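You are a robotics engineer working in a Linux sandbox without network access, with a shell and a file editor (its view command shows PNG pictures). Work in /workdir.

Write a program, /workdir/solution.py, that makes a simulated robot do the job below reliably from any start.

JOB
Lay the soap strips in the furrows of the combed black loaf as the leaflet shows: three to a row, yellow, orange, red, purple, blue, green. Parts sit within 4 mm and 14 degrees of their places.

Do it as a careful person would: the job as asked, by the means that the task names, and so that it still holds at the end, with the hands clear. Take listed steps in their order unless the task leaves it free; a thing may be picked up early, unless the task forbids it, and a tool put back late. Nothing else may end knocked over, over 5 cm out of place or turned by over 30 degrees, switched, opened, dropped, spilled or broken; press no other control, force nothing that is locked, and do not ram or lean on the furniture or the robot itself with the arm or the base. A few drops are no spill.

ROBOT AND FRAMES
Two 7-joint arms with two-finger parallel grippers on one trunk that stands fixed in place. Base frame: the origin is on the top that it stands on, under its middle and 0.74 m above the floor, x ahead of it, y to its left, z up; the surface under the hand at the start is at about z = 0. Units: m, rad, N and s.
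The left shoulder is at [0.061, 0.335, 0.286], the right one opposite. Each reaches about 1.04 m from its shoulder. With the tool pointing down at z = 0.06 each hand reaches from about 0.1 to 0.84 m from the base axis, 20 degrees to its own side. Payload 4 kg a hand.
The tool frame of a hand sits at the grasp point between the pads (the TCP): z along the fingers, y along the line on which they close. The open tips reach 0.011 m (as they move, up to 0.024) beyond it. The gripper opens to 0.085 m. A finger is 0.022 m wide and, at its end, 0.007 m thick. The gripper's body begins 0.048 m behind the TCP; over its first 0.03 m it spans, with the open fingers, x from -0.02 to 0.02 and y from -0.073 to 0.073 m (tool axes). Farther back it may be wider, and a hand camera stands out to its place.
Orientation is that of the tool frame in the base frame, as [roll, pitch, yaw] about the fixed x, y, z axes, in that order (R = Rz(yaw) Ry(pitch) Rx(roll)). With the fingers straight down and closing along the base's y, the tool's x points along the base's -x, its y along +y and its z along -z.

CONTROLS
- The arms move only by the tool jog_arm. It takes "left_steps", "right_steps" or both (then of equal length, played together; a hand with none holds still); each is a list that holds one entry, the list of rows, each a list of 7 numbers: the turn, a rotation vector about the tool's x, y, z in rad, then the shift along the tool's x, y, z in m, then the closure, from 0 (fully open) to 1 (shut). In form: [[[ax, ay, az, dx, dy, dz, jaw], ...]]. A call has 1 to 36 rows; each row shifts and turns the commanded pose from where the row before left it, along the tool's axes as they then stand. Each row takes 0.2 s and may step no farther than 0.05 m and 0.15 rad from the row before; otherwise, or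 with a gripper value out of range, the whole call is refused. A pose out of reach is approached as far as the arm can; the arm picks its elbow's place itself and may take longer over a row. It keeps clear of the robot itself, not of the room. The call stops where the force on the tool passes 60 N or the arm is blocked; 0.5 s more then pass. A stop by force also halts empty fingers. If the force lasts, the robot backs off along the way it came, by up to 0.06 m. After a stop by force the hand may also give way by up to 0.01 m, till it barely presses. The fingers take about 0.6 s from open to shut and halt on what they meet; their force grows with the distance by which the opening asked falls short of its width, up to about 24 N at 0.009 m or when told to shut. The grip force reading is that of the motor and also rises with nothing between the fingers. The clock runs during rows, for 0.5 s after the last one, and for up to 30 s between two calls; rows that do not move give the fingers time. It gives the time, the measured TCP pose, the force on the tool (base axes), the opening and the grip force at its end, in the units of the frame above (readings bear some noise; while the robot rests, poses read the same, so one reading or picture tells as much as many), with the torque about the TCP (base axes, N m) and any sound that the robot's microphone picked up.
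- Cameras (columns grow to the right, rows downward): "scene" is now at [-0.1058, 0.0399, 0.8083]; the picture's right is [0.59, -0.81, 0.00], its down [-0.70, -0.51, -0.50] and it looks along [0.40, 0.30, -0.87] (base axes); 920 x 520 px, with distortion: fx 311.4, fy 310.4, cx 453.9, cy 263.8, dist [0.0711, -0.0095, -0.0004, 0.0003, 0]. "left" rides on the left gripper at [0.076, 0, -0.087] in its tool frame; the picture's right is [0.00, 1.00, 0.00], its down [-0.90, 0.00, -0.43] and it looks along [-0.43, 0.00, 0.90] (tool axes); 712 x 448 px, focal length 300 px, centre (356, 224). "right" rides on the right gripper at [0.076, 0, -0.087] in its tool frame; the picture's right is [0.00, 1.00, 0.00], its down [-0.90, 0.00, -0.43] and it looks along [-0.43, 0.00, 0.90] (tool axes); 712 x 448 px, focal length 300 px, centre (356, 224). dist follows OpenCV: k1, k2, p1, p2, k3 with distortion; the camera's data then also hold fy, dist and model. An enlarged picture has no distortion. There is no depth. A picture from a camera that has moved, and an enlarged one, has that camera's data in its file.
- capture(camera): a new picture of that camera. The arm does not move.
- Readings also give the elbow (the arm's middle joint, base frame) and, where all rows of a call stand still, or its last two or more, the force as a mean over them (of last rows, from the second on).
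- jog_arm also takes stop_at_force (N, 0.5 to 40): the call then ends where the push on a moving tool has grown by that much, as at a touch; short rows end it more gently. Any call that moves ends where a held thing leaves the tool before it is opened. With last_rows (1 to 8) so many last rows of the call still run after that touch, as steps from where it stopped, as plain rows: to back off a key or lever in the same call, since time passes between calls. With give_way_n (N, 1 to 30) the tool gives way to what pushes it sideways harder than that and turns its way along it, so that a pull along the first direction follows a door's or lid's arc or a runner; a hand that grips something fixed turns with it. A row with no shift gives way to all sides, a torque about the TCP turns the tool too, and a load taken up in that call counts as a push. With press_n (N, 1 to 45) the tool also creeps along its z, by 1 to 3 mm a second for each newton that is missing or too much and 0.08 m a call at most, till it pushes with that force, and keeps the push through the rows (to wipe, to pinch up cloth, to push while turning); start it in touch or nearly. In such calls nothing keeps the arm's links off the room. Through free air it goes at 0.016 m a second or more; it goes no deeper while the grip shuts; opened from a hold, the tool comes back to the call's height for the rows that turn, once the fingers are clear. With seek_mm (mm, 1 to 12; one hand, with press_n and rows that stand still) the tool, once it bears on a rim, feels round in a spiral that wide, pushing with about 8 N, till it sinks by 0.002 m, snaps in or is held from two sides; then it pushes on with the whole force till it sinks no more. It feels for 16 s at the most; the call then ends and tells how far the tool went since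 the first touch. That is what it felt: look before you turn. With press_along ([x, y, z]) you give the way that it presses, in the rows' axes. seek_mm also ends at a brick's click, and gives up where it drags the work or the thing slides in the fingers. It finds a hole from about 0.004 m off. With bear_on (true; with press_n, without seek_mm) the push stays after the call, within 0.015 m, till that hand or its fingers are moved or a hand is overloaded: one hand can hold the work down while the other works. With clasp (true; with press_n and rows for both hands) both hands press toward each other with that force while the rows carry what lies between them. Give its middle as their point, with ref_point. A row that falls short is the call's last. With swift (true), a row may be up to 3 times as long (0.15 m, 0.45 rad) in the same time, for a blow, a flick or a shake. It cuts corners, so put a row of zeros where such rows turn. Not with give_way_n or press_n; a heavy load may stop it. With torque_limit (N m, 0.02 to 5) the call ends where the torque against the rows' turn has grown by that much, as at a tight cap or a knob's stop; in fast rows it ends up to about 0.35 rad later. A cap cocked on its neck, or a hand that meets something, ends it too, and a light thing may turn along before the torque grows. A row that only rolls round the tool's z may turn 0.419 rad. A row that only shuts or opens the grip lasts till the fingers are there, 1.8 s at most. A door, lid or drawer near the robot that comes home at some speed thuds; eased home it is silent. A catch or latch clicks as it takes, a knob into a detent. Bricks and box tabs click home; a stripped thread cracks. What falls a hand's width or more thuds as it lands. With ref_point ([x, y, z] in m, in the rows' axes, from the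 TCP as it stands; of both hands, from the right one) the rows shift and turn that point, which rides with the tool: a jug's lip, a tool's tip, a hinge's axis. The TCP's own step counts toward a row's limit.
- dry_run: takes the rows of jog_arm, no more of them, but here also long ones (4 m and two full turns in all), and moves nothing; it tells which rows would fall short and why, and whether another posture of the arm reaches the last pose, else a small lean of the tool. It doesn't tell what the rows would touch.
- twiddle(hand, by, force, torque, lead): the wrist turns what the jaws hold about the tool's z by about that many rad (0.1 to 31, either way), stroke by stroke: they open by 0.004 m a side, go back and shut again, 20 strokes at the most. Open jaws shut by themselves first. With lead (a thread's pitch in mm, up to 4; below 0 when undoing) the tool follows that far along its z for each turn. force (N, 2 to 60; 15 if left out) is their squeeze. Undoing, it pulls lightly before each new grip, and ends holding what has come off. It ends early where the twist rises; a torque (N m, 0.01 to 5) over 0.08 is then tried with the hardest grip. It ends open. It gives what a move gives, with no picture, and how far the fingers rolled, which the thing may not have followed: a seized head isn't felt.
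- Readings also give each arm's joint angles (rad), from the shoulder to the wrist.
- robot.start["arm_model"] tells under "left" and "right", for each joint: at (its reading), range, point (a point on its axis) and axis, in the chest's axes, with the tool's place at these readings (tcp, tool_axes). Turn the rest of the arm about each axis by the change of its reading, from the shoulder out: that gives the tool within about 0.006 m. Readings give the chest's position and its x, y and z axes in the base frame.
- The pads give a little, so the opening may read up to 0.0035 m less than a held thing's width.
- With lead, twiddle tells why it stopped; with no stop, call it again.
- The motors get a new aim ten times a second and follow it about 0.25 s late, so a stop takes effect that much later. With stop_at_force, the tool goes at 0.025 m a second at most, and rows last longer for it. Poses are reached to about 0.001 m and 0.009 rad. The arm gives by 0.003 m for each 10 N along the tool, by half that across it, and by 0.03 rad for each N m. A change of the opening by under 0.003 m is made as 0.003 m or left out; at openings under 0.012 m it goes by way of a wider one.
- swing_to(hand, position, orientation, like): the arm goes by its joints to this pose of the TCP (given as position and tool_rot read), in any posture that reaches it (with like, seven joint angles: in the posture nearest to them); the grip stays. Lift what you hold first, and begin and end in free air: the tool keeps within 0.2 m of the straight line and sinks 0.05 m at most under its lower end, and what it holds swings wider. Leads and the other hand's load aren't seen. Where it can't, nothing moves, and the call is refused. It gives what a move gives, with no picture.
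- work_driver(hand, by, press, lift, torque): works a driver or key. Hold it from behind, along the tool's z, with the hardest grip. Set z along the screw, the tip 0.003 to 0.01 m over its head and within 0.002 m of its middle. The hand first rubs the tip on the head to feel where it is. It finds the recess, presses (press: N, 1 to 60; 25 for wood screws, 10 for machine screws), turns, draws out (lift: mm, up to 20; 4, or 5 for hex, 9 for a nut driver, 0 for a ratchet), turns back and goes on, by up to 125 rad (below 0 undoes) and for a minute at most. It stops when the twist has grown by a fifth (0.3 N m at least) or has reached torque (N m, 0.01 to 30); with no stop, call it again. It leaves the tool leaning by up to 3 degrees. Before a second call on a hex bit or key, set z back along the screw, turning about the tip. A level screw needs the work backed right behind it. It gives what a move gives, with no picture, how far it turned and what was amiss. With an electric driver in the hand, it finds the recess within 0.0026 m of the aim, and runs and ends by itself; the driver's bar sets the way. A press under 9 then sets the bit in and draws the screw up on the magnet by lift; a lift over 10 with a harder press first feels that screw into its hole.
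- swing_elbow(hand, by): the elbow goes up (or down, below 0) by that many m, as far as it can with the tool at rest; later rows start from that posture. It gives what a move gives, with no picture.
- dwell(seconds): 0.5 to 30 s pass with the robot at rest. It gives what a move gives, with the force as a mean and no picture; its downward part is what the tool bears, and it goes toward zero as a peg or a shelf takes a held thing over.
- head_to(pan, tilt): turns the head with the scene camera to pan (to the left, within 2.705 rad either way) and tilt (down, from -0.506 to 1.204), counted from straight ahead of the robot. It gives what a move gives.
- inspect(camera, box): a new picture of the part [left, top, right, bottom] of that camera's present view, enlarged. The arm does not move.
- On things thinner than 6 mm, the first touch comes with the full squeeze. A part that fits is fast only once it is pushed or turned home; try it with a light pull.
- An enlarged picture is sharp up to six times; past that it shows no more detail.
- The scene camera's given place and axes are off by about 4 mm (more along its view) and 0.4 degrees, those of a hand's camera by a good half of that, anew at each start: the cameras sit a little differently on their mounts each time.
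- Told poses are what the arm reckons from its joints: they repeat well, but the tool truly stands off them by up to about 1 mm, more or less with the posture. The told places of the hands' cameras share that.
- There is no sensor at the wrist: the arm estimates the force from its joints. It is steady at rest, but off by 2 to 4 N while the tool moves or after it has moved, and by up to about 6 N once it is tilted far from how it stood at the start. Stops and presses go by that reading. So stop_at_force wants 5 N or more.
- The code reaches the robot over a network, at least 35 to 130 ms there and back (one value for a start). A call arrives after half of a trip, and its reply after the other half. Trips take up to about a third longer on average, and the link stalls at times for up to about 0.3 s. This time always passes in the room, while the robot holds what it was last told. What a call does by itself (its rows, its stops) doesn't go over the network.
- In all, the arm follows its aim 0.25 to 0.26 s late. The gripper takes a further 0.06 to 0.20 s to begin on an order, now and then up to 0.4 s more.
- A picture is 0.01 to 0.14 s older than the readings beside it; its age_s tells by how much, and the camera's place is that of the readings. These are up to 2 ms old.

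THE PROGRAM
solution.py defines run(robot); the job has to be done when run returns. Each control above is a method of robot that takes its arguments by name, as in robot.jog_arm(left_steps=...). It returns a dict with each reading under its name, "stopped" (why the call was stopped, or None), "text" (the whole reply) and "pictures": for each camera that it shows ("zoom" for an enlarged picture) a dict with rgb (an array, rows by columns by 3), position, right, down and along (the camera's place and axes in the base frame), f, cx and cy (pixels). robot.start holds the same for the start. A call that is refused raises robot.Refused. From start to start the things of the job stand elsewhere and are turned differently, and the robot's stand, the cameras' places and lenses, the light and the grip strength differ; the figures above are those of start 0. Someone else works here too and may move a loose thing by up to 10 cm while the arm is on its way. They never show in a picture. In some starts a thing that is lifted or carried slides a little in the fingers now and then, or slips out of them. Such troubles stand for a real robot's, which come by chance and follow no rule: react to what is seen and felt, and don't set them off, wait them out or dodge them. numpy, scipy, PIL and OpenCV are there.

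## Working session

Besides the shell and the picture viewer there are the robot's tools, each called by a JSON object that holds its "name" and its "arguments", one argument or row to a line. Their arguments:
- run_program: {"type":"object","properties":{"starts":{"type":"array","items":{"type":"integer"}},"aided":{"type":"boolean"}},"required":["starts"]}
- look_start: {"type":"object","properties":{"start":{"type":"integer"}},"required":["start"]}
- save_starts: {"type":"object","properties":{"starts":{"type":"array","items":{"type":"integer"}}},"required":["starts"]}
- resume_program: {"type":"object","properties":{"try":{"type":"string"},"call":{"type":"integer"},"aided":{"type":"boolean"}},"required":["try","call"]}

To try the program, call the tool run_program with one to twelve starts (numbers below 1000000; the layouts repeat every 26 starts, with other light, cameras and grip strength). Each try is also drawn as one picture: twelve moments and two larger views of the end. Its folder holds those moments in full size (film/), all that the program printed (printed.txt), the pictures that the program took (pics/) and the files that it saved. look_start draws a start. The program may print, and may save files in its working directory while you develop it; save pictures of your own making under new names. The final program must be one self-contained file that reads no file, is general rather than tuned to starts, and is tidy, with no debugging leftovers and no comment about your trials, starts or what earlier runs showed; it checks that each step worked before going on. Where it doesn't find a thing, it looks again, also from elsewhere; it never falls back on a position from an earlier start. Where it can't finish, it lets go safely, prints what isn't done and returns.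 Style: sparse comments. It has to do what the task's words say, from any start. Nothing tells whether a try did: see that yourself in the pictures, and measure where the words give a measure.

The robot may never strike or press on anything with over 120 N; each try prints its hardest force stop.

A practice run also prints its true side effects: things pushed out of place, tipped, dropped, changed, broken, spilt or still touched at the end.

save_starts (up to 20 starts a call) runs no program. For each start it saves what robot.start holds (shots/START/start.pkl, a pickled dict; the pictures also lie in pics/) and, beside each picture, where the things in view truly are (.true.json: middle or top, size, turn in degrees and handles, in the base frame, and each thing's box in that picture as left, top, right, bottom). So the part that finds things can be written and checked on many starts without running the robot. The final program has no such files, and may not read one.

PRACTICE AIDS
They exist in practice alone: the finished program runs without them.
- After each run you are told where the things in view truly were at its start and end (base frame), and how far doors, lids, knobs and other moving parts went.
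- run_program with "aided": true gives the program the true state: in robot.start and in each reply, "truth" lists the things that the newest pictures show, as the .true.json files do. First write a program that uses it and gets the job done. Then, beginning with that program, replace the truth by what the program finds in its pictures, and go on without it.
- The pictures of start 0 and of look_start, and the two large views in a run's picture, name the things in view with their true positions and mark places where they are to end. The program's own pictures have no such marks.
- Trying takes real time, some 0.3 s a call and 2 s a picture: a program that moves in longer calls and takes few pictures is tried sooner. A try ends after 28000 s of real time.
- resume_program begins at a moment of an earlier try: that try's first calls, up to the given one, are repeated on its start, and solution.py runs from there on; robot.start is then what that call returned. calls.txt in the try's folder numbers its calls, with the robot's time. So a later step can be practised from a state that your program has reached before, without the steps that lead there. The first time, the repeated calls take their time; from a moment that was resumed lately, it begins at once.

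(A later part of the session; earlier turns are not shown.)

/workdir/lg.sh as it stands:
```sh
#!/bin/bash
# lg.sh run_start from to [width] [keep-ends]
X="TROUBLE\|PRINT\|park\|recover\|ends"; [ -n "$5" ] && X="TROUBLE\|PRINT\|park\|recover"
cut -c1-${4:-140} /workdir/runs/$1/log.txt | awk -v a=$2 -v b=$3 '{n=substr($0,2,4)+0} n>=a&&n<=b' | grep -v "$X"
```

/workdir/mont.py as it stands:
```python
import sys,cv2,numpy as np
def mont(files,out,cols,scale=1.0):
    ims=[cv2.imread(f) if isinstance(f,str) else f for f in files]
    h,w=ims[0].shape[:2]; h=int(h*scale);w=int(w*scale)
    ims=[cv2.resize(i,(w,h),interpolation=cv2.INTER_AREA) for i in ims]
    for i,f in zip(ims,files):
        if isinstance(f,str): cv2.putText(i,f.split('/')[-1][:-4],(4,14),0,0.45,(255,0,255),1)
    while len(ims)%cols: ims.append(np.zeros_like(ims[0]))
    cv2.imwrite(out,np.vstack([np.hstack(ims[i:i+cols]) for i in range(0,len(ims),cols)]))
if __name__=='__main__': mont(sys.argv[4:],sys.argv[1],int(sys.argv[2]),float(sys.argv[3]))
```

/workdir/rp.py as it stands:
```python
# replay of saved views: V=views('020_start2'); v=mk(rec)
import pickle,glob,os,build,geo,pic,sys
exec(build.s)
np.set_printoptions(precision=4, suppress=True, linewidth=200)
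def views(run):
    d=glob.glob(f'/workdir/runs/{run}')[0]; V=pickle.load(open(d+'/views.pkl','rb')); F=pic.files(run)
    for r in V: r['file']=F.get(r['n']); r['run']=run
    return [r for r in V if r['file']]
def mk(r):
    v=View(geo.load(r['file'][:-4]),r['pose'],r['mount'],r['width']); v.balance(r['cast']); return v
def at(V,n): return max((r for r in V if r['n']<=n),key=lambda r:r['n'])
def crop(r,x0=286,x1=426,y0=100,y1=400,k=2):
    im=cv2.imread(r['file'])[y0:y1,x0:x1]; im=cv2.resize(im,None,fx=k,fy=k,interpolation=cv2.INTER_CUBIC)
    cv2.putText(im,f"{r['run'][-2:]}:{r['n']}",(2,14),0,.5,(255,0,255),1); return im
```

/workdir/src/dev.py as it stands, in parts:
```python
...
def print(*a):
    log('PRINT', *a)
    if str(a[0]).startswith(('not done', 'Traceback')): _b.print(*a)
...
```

```bash
cd /workdir && cat > t16.py <<'E'
from rp import *
import mont
V=views('035_start116')
mont.mont([at(V,n)['file'] for n in (56,59,103,168,183,147)],'t.png',3,0.9)
print([(t['name'],t['centre'],t['yaw'],t.get('tilt')) for t in at(V,103)['truth'] if t['centre'][1]>.5])
E
python t16.py; ./lg.sh 035_start121 115 160 150| grep -v "STOP\|SOUND"; echo; ./lg.sh 035_start120 215 245 330| grep -v "STOP\|SOUND"; echo;  ./lg.sh 035_start118 255 470 150| grep -v "STOP\|SOUND"
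```

```text
[('yellow soap strip', [0.404, 0.551, 0.021], 90.0, 90), ('yellow soap strip', [0.379, 0.517, 0.007], 3.0, 0), ('orange soap strip', [0.172, 0.512, 0.007], -87.0, 0), ('purple soap strip', [0.255, 0.578, 0.007], 6.0, 0), ('purple soap strip', [0.367, 0.565, 0.007], -168.0, 0)]
[ 117  158.7]   -> <right direct=True gap=0 w=0.0129 at=0.030 p=0 r=0> held [0.0306 0.0006] q [ 1.283  0.785 -0.194  1.314  0.157  1.061  2.691]
[ 117  158.7] lay <right direct=True gap=0 w=0.0129 at=0.030 p=0 r=0> (0, 2)
[ 122  167.8] INJECT yellow [0.0357 0.0713 0.1321]
[ 125  170.9] tidy_loaf
[ 131  181.1]   ASTRAY yellow (array([0.0356, 0.0945, 0.0924]), np.float64(90.0), 'true [-0.3  0.8] z 0.099 yaw 90.0 tilt 54')
[ 131  181.1] mend list yellow ndarray 0
[ 134  184.9]   ASTRAY yellow (array([0.0356, 0.0957, 0.0897]), np.float64(90.0), 'true [-0.2 -0.4] z 0.099 yaw 90.0 tilt 54')
[ 136  184.9]   POSTURE ROLLED False True 0.8 true [-1.1 -0.9] z 0.099 yaw 90.0 tilt 54
[ 136  184.9]   judge (0, 2) False true [-1.1 -2.7] z 0.099 yaw 90.0 tilt 54
[ 136  184.9] retrieve right yellow ndarray
[ 143  196.3] set_down right
[ 156  217.3] pick yellow(0.058,0.200,150)
[ 160  224.3]   POSTURE ROLLED False True -0.1 true [0.1 0.4] z 0.006 yaw 150.0 tilt 90

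[ 220  322.6]   POSTURE  True False -0.2 true [-0.3 -0. ] z 0.099 yaw -90.0 tilt 0
[ 220  322.6]   judge (1, 1) True true [-0.3 -0.2] z 0.099 yaw -90.0 tilt 0
[ 220  322.6] pick orange(0.375,0.164,164)
[ 231  339.9]    REACH ['left hand out of reach, approached as far as the arm can: row 4 (row 4: joint 6 at its end (1 is at the shoulder); short by 0.004 m and 0.0 rad)'] [array([ 0.201,  1.175, -0.688,  1.044,  0.407,  1.929,  2.663]), array([-0.204,  0.3  ,  1.171,  1.365, -0.272,  1.655,  0.82 ])]
[ 234  343.0]    REACH ['left hand out of reach, approached as far as the arm can: row 1 (row 1: joint 6, 7 at its end (1 is at the shoulder); short by 0.012 m and 0.0 rad)'] [array([ 0.389,  1.134, -0.246,  0.815,  0.152,  2.053,  2.916]), array([-0.204,  0.3  ,  1.171,  1.365, -0.272,  1.655,  0.82 ])]
[ 237  345.9]    REACH ['left hand out of reach, approached as far as the arm can: row 1 (row 1: joint 6, 7 at its end (1 is at the shoulder); short by 0.009 m and 0.017 rad)'] [array([ 0.469,  1.121, -0.007,  0.81 ,  0.009,  2.054,  3.026]), array([-0.204,  0.3  ,  1.171,  1.365, -0.272,  1.655,  0.82 ])]
[ 240  348.8]    REACH ['left hand out of reach, approached as far as the arm can: row 1 (row 1: joint 6, 7 at its end (1 is at the shoulder); short by 0.013 m and 0.017 rad)'] [array([ 0.49 ,  1.108,  0.059,  0.803, -0.031,  2.053,  3.058]), array([-0.204,  0.3  ,  1.171,  1.365, -0.272,  1.655,  0.82 ])]
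[ 241  349.8] survey
[ 244  354.8]   known 13 seen 0.72 True blue(0.500,0.056,19) green(0.180,0.426,95) purple(0.261,0.319,145) green(0.084,0.589,128) red(0.278,0.468,51) green(0.231,0.096,153) red(0.150,0.276,102) blue(0.253,0.636,7) purple(0.362,0.683,170) purple(0.484,0.653,106) red(0.262,0.159,166) blue(0.358,0.084,149) orange(0.393,0.177,149)
[ 244  354.8] pick orange(0.393,0.177,149)

[ 256  419.8]   ASTRAY orange (array([-0.0356,  0.0013,  0.093 ]), np.float64(90.0), 'true [ 0.9 -0.5] z 0.099 yaw 90.0 tilt 58')
[ 256  419.8] mend list orange ndarray 0
[ 259  423.7]   ASTRAY orange (array([-0.0358,  0.0013,  0.0923]), np.float64(90.0), 'true [ 1.1 -0.5] z 0.099 yaw 90.0 tilt 58')
[ 259  423.7] retrieve right orange ndarray
[ 278  451.8]   ASTRAY orange (array([-0.0363,  0.0027,  0.0938]), np.float64(90.0), 'true [ 0.5 -1. ] z 0.099 yaw 90.0 tilt 54')
[ 278  451.8] mend list orange ndarray 1
[ 281  455.7]   ASTRAY orange (array([-0.0364,  0.0028,  0.0935]), np.float64(90.0), 'true [ 0.6 -1. ] z 0.099 yaw 90.0 tilt 54')
[ 281  455.7] retrieve right orange ndarray
[ 294  477.9]   ASTRAY orange (array([-0.0362,  0.0029,  0.094 ]), np.float64(90.0), 'true [ 0.4 -0.1] z 0.099 yaw 90.0 tilt 54')
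[ 294  477.9] mend list orange ndarray 2
[ 297  481.8]   ASTRAY orange (array([-0.0361,  0.003 ,  0.0936]), np.float64(90.0), 'true [ 0.4 -0.2] z 0.099 yaw 90.0 tilt 54')
[ 297  481.8] retrieve right orange ndarray
[ 310  504.3]   ASTRAY orange (array([-0.0357,  0.0032,  0.0937]), np.float64(90.0), 'true [-0.1 -0.4] z 0.099 yaw 90.0 tilt 54')
[ 310  504.3] mend list orange ndarray 3
[ 313  508.3]   ASTRAY orange (array([-0.0358,  0.0035,  0.0933]), np.float64(90.0), 'true [ 0.1 -0.7] z 0.099 yaw 90.0 tilt 54')
[ 313  508.3] retrieve right orange ndarray
[ 328  531.3]   ASTRAY orange (array([-0.0364,  0.0038,  0.0931]), np.float64(90.0), 'true [-0.4  0. ] z 0.099 yaw 90.0 tilt 54')
[ 328  531.3] mend list orange ndarray 4
[ 331  535.2]   ASTRAY orange (array([-0.0366,  0.0039,  0.0928]), np.float64(90.0), 'true [-0.2 -0.1] z 0.099 yaw 90.0 tilt 54')
[ 331  535.2] retrieve right orange ndarray
[ 349  561.2]   ASTRAY orange (array([-0.0363,  0.0043,  0.0933]), np.float64(90.0), 'true [ 0.5 -0.6] z 0.099 yaw 90.0 tilt 54')
[ 349  561.2] survey
[ 375  606.3]   known 13 seen 0.85 False green(0.260,0.263,174) blue(0.384,-0.221,158) red(0.463,-0.187,83) purple(0.389,0.366,163) red(0.480,0.316,77
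[ 375  606.3] pick orange(0.192,-0.274,71)
[ 376  609.2] swing right ndarray ndarray
[ 386  634.3]   -> <left direct=True gap=0 w=0.0129 at=0.030 p=0 r=0> held [0.0311 0.0008] q [ 1.124  0.874 -0.422  1.192  0.351  1.14   0.354]
[ 386  634.3] lay <left direct=True gap=0 w=0.0129 at=0.030 p=0 r=0> (1, 1)
[ 396  643.8]   POSTURE  True False 0.7 true [ 0.1 -0. ] z 0.099 yaw 90.0 tilt 0
[ 396  643.8]   judge (1, 1) True true [ 0.1 -0.1] z 0.099 yaw 90.0 tilt 0
[ 396  643.8] tidy_loaf
[ 402  650.4]   ASTRAY orange (array([-0.0357,  0.0043,  0.0931]), np.float64(90.0), 'true [-0.1 -0.6] z 0.099 yaw 90.0 tilt 54')
[ 402  650.4] mend list orange ndarray 0
[ 405  654.5]   ASTRAY orange (array([-0.0357,  0.0041,  0.0927]), np.float64(90.0), 'true [-0.  -0.3] z 0.099 yaw 90.0 tilt 54')
[ 405  654.5] retrieve left orange ndarray
[ 422  676.7]   ASTRAY orange (array([-0.0351,  0.0035,  0.0933]), np.float64(90.0), 'true [0.3 0.3] z 0.1 yaw 90.0 tilt 52')
[ 422  676.7] mend list orange ndarray 1
[ 425  680.9]   ASTRAY orange (array([-0.035 ,  0.0033,  0.093 ]), np.float64(90.0), 'true [0.3 0.4] z 0.1 yaw 90.0 tilt 52')
[ 425  680.9] retrieve left orange ndarray
[ 441  700.9]   ASTRAY orange (array([-0.0356,  0.0032,  0.0938]), np.float64(90.0), 'true [-0.2 -0.4] z 0.099 yaw 90.0 tilt 54')
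[ 441  700.9] mend list orange ndarray 2
[ 444  705.0]   ASTRAY orange (array([-0.0355,  0.0029,  0.0934]), np.float64(90.0), 'true [-0.3 -0.1] z 0.099 yaw 90.0 tilt 54')
[ 444  705.0] retrieve left orange ndarray
[ 462  728.1]   ASTRAY orange (array([-0.0351,  0.0021,  0.0932]), np.float64(90.0), 'true [-0.6 -0.4] z 0.099 yaw 90.0 tilt 54')
[ 462  728.1] mend list orange ndarray 3
[ 465  732.2]   ASTRAY orange (array([-0.0351,  0.002 ,  0.0929]), np.float64(90.0), 'true [-0.6 -0.2] z 0.099 yaw 90.0 tilt 54')
[ 465  732.2] retrieve left orange ndarray
```

View /workdir/t.png

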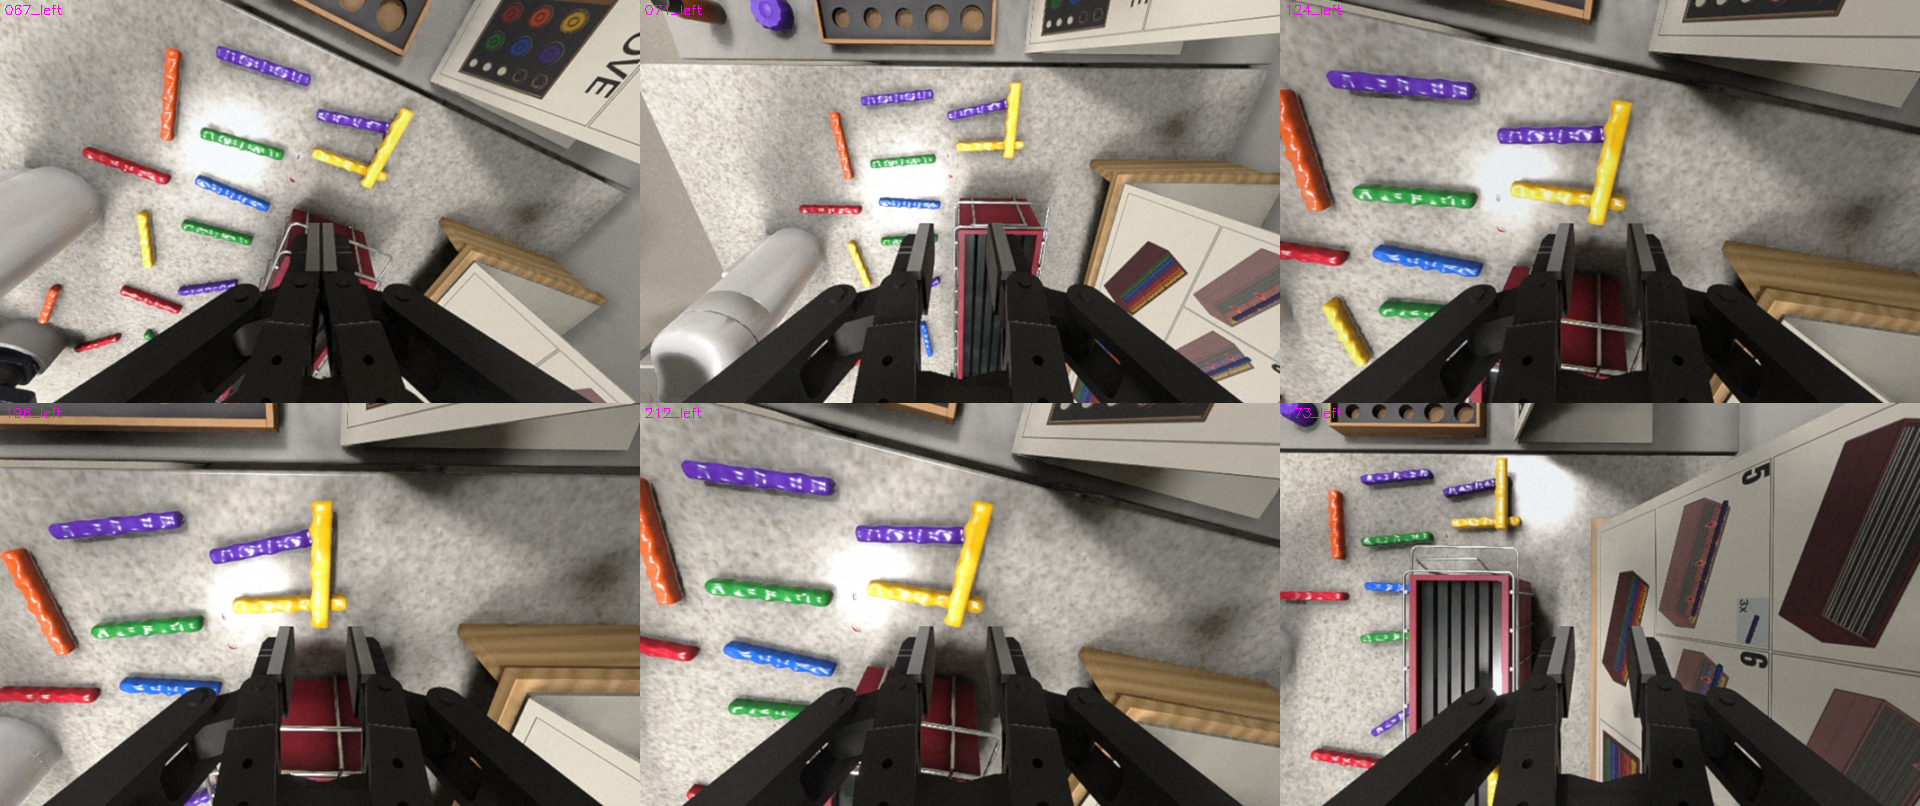

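```bash
cd /workdir && wc -l src/*.py && cat src/a_base.py
```

```text
   243 src/a_base.py
   349 src/b_vision.py
   193 src/c_arm.py
  1038 src/d_job.py
   109 src/dev.py
    90 src/x_drop.py
    70 src/x_fault.py
    47 src/x_hand.py
    49 src/x_mend.py
    42 src/x_probe.py
    65 src/x_roll.py
     1 src/x_short.py
    18 src/x_slip.py
    76 src/x_turn.py
  2390 total
"""Lay 18 soap strips in the furrows of the combed loaf, three to a row, in rainbow order."""
import itertools
from contextlib import suppress
from types import SimpleNamespace

import cv2
import numpy as np
from scipy.ndimage import gaussian_filter, map_coordinates, maximum_filter1d, median_filter
from scipy.optimize import least_squares
from scipy.spatial.transform import Rotation

# Hue ranges in degrees, listed from the far furrow to the near one.
COLOURS = {'yellow': (38, 90), 'orange': (4, 28), 'red': (-25, 4),
           'purple': (238, 290), 'blue': (195, 238), 'green': (100, 170)}

LENGTH, WIDTH, HEIGHT = 0.095, 0.013, 0.0147
RIM_Z, FLOOR_Z = 0.0996, 0.0916
RIM_OUTER, RIM_INNER = (0.0518, 0.1538), (0.0445, 0.148)
FURROWS = (0.0365, 0.0222, 0.0074, -0.0074, -0.0222, -0.0365)
SEATS = (-0.098, 0.0, 0.098)

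SPAN, TIP = 0.0853, 0.0244   # widest opening; how far the tips reach past the TCP
OPEN, LOOSE = 0.026, 0.016   # openings to take and to let go of a strip
NARROW = 0.018               # opening to take one off the loaf
GRIP_Z = 0.0063              # height of the tips above a strip's underside
MARGIN = 0.004
deg = np.radians
inv = np.linalg.inv


class Trouble(Exception):
    """A step did not go as planned."""


# ---------------------------------------------------------------- geometry

def frame(x=0.0, y=0.0, z=0.0, yaw=0.0, pitch=0.0, roll=0.0):
    x, y, z, yaw, pitch, roll = np.broadcast_arrays(x, y, z, yaw, pitch, roll)
    T = np.tile(np.eye(4), (x.size, 1, 1))
    angles = np.stack([roll, pitch, yaw], -1).reshape(-1, 3)
    T[:, :3, :3] = Rotation.from_euler('xyz', angles).as_matrix()
    T[:, :3, 3] = np.stack([x, y, z], -1).reshape(-1, 3)
    return T.reshape(x.shape + (4, 4))


DOWN = np.diag([-1.0, 1.0, -1.0, 1.0])
FLIP = np.diag([-1.0, -1.0, 1.0, 1.0])


def grid(*axes):
    return [a.ravel() for a in np.meshgrid(*axes, indexing='ij')]


def apply(T, points):
    return np.asarray(points) @ T[..., :3, :3].swapaxes(-1, -2) + T[..., None, :3, 3]


def shifted(T, by):
    T = T.copy()
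    T[..., :3, 3] += by
    return T


def raised(T, by):
    return shifted(T, [0, 0, by])


def heading(T):
    return np.arctan2(T[..., 1, 0], T[..., 0, 0])


def half_turn(angle):
    return (angle + np.pi / 2) % np.pi - np.pi / 2


def apart(A, B):
    """Distance and angle between two strip poses; a strip's ends are alike."""
    return np.linalg.norm(A[:2, 3] - B[:2, 3]), abs(half_turn(heading(A) - heading(B)))


def facing(pose, like):
    """A strip's pose, with the end in front that points the way of another frame's x."""
    return pose if pose[:3, 0] @ like[:3, 0] > 0 else pose @ FLIP


def turns(R):
    return Rotation.from_matrix(R).as_rotvec()


def line(A, B):
    turn, shift = turns(A[:3, :3].T @ B[:3, :3]), B[:3, 3] - A[:3, 3]
    count = 2 + int(max(np.linalg.norm(shift) / 0.003, np.linalg.norm(turn) / 0.012))
    t = np.linspace(0, 1, count)[:, None]
    T = shifted(np.tile(A, (count, 1, 1)), t * shift)
    T[:, :3, :3] = A[:3, :3] @ Rotation.from_rotvec(t * turn).as_matrix()
    return T


def thinned(path, step, turn):
    """Poses of a dense path, about step metres or turn radians apart."""
    shift = np.linalg.norm(np.diff(path[:, :3, 3], axis=0), axis=1)
    angle = np.linalg.norm(turns(path[:-1, :3, :3].swapaxes(1, 2) @ path[1:, :3, :3]), axis=1)
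    effort = np.r_[0, np.cumsum(np.maximum(shift / step, angle / turn) + 1e-9)]
    marks = np.linspace(0, effort[-1], 1 + int(np.ceil(effort[-1])))
    return np.unique(np.searchsorted(effort, marks).clip(0, len(path) - 1))


class Solid:
    """A box in some frame, with its surface blown up by a radius."""

    def __init__(self, T, x0, x1, y0, y1, z0, z1, radius=0.0):
        low, high = np.sort([[x0, y0, z0], [x1, y1, z1]], axis=0)
        T = T @ frame(*(low + high) / 2)
        self.R, self.centre = T[:3, :3].astype(np.float32), T[:3, 3].astype(np.float32)
        self.half, self.radius = ((high - low) / 2).astype(np.float32), radius
        self.extent = np.abs(self.R) @ self.half + radius

    def distance(self, points):
        over = np.abs((points - self.centre) @ self.R) - self.half
        out = np.maximum(over, 0)
        return np.sqrt(np.einsum('...i,...i', out, out)) - self.radius - 0.01 * ~out.any(-1)

    def blocks(self, eye, rays, pad):
        """Whether the stretches from eye to eye + ray pass through it."""
        start, rays = (eye - self.centre) @ self.R, rays @ self.R + 1e-12
        middle, half = -start / rays, (self.half + self.radius + pad) / np.abs(rays)
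        return (middle - half).max(-1).clip(0) < np.minimum((middle + half).min(-1), 1)


def capsule(a, b, radius):
    along = b - a
    T = frame(*a, np.arctan2(along[1], along[0]), -np.arctan2(along[2], np.hypot(*along[:2])))
    return Solid(T, 0, np.linalg.norm(along), 0, 0, 0, 0, radius)


def clearance(points, radii, solids, cap=0.03):
    """Least distance of each set of balls (sets, balls, 3) from the solids."""
    points = points.astype(np.float32)
    reach = np.broadcast_to(radii, points.shape[1]).astype(np.float32)
    low, high = (points - reach[:, None]).min(1) - cap, (points + reach[:, None]).max(1) + cap
    least = np.full(len(points), cap)
    for s in solids:
        near = ((low < s.centre + s.extent) & (high > s.centre - s.extent)).all(1) & (least > 0)
        if near.any():
            least[near] = np.minimum(least[near], (s.distance(points[near]) - reach).min(1))
    return least


def handle_solids(T):
    return [Solid(T, -0.033, 0.033, s * 0.16, s * 0.184, 0.09, 0.113, 0.003) for s in (-1, 1)]


def mould_solids(T, wires=0.0045):
    """The mould with the upright wires, the two rails and the handles of its cradle."""
    return [Solid(T, -0.05 - wires, 0.05 + wires, -0.152 - wires, 0.152 + wires, 0, 0.1, 0.002),
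            Solid(T, -0.058, 0.058, -0.159, 0.159, 0.075, 0.1, 0.002),
            Solid(T, -0.056, 0.056, -0.183, 0.183, 0.072, 0.083, 0.004)] + handle_solids(T)


def rim_solids(T):
    return handle_solids(T) + [Solid(T, *box, 0, RIM_Z) for s in (-1, 1) for box in (
        (s * RIM_INNER[0], s * 0.058, -0.159, 0.159), (-0.058, 0.058, s * RIM_INNER[1], s * 0.159))]


def bench_solids(T):
    """Leaflets, racks, trays and walls, in the frame of the mould's place on the bench."""
    solids = [Solid(T, *box) for box in (
        (0.135, 0.345, -0.22, 0.22, 0.066, 0.081), (0.142, 0.345, 0.205, 0.22, 0, 0.07),
        (0.142, 0.345, -0.205, -0.22, 0, 0.07), (-0.06, 0.06, -0.361, -0.41, 0, 0.016),
        (-0.078, 0.078, -0.373, -0.41, 0, 0.057), (-0.11, 0.11, -0.405, -0.52, 0, 0.058),
        (-0.17, -0.14, -0.42, -0.51, 0, 0.013), (-0.2, 0.15, -0.52, -1.2, 0, 0.085),
        (-0.215, -0.01, 0.355, 0.71, 0, 0.06), (-0.36, -0.25, 0.36, 0.75, 0, 0.07),
        (-1, 1, -1.17, -2, 0, 2), (0.34, 1, -2, 2, 0, 2))]
    for x, y, z in ((0.1445, 0, 0.08), (0.0275, 0.56, 0), (0.1445, -0.665, 0)):
        solids.append(Solid(T @ frame(x, y, z, pitch=deg(36)), 0, 0.005, -0.21, 0.21, 0, 0.33))
        solids.append(Solid(T @ frame(x, y, z), 0.1, 0.25, -0.21, 0.21, 0, 0.13))
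    return solids


def strip_solid(T):
    return Solid(T, -LENGTH / 2, LENGTH / 2, -WIDTH / 2, WIDTH / 2, 0, HEIGHT)


def rectangle(half, z):
    return np.stack(grid((-half[0], half[0]), (-half[1], half[1]), z), 1)


MAST = [Solid(frame(), 0, 0, 0, 0, 0, 0.01, 0.05),
        Solid(frame(), -0.06, 0.065, -0.03, 0.03, 0.04, 0.12),
        Solid(frame(-0.02, pitch=-0.16), 0, 0, 0, 0, 0.1, 0.8, 0.03)]
SPINE = np.c_[np.linspace(-0.041, 0.041, 12), np.zeros(12), np.full(12, HEIGHT / 2)]
SHAPE = np.array([(sx * x, sy * y, z) for sx in (-1, 1) for sy in (-1, 1) for x, y, z in (
    (0.0473, 0.0045, 0), (0.045, 0.0058, 0), (0.0475, 0.0045, 0.009), (0.045, 0.0064, 0.003),
    (0.045, 0.0064, 0.009), (0.0468, 0.003, 0.0125), (0.044, 0.0048, 0.0128), (0.043, 0.0018, HEIGHT))])


def tip_reach(opening):
    return TIP - 0.057 + np.sqrt(0.057 ** 2 - max(opening / 2 - 0.006, 0) ** 2)


def finger_sections(opening):
    """Cross-sections of one finger, from its tip back: half x, inner y, outer y, z."""
    w, tip = opening / 2, tip_reach(opening)
    return np.array([(0.009, w, w + 0.0076, tip), (0.011, w, w + 0.015, tip - 0.005),
                     (0.011, w, w + 0.017, tip - 0.034), (0.0195, w + 0.002, w + 0.029, tip - 0.045),
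                     (0.0195, w / 2 + 0.004, 0.053 + 0.5 * w, tip / 2 - 0.058),
                     (0.0195, 0.007, 0.063 + 0.24 * w, -0.07), (0.0195, 0.007, 0.05, -0.09)])


def box_surface(x0, x1, y0, y1, z0, z1):
    axes = [np.linspace(a, b, 2 + int(abs(b - a) / 0.012)) for a, b in ((x0, x1), (y0, y1), (z0, z1))]
    P = np.stack(grid(*axes), 1)
    return P[((P == P.min(0)) | (P == P.max(0))).any(1)]


CAMERA = frame(0.076, 0, -0.087, pitch=-0.444) @ frame(yaw=np.pi / 2)


def hand_balls(opening):
    """The hand and wrist as balls in the tool frame."""
    points, sections = [], finger_sections(opening)
    for a, b in zip(sections, sections[1:]):
        for x, inner, outer, z in np.linspace(a, b, 1 + int(np.ceil((a[3] - b[3]) / 0.009)), endpoint=False):
            points += [(sx * x, sy * y, z) for sx in (-1, 1) for sy in (-1, 1)
                       for y in np.linspace(inner, outer, 2 + int((outer - inner) / 0.02))]
            points += [(0, sy * outer, z) for sy in (-1, 1)]
    points = np.vstack([points, apply(CAMERA, box_surface(-0.022, 0.022, -0.021, 0.021, -0.025, 0))])
    balls = [(0, 0, z, 0.04 if z > -0.14 else 0.046) for z in np.arange(-0.112, -0.3, -0.02)]
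    balls += [(0, 0, -0.31, 0.062)] + [(0.07, y, -0.152, 0.018) for y in (-0.03, -0.01, 0.01, 0.03)]
    balls += [(-0.045, y, z, 0.017) for y in (-0.005, 0.005) for z in (-0.1, -0.11)]
    balls = np.vstack([np.c_[points, np.zeros(len(points))], balls])
    return balls[:, :3], balls[:, 3]


def hand_room(poses, solids, opening=0.0, load=None):
    points, radii = hand_balls(opening)
    if load is not None:
        points, radii = np.vstack([points, apply(load, SPINE)]), np.r_[radii, np.full(len(SPINE), WIDTH / 2)]
    placed = apply(poses, points)
    least = clearance(placed, radii, solids)
    least[(placed[..., 2] - 1.3 * radii * (radii > WIDTH)).min(1) < 0.0015] = -0.01   # on the bench
    return least
```

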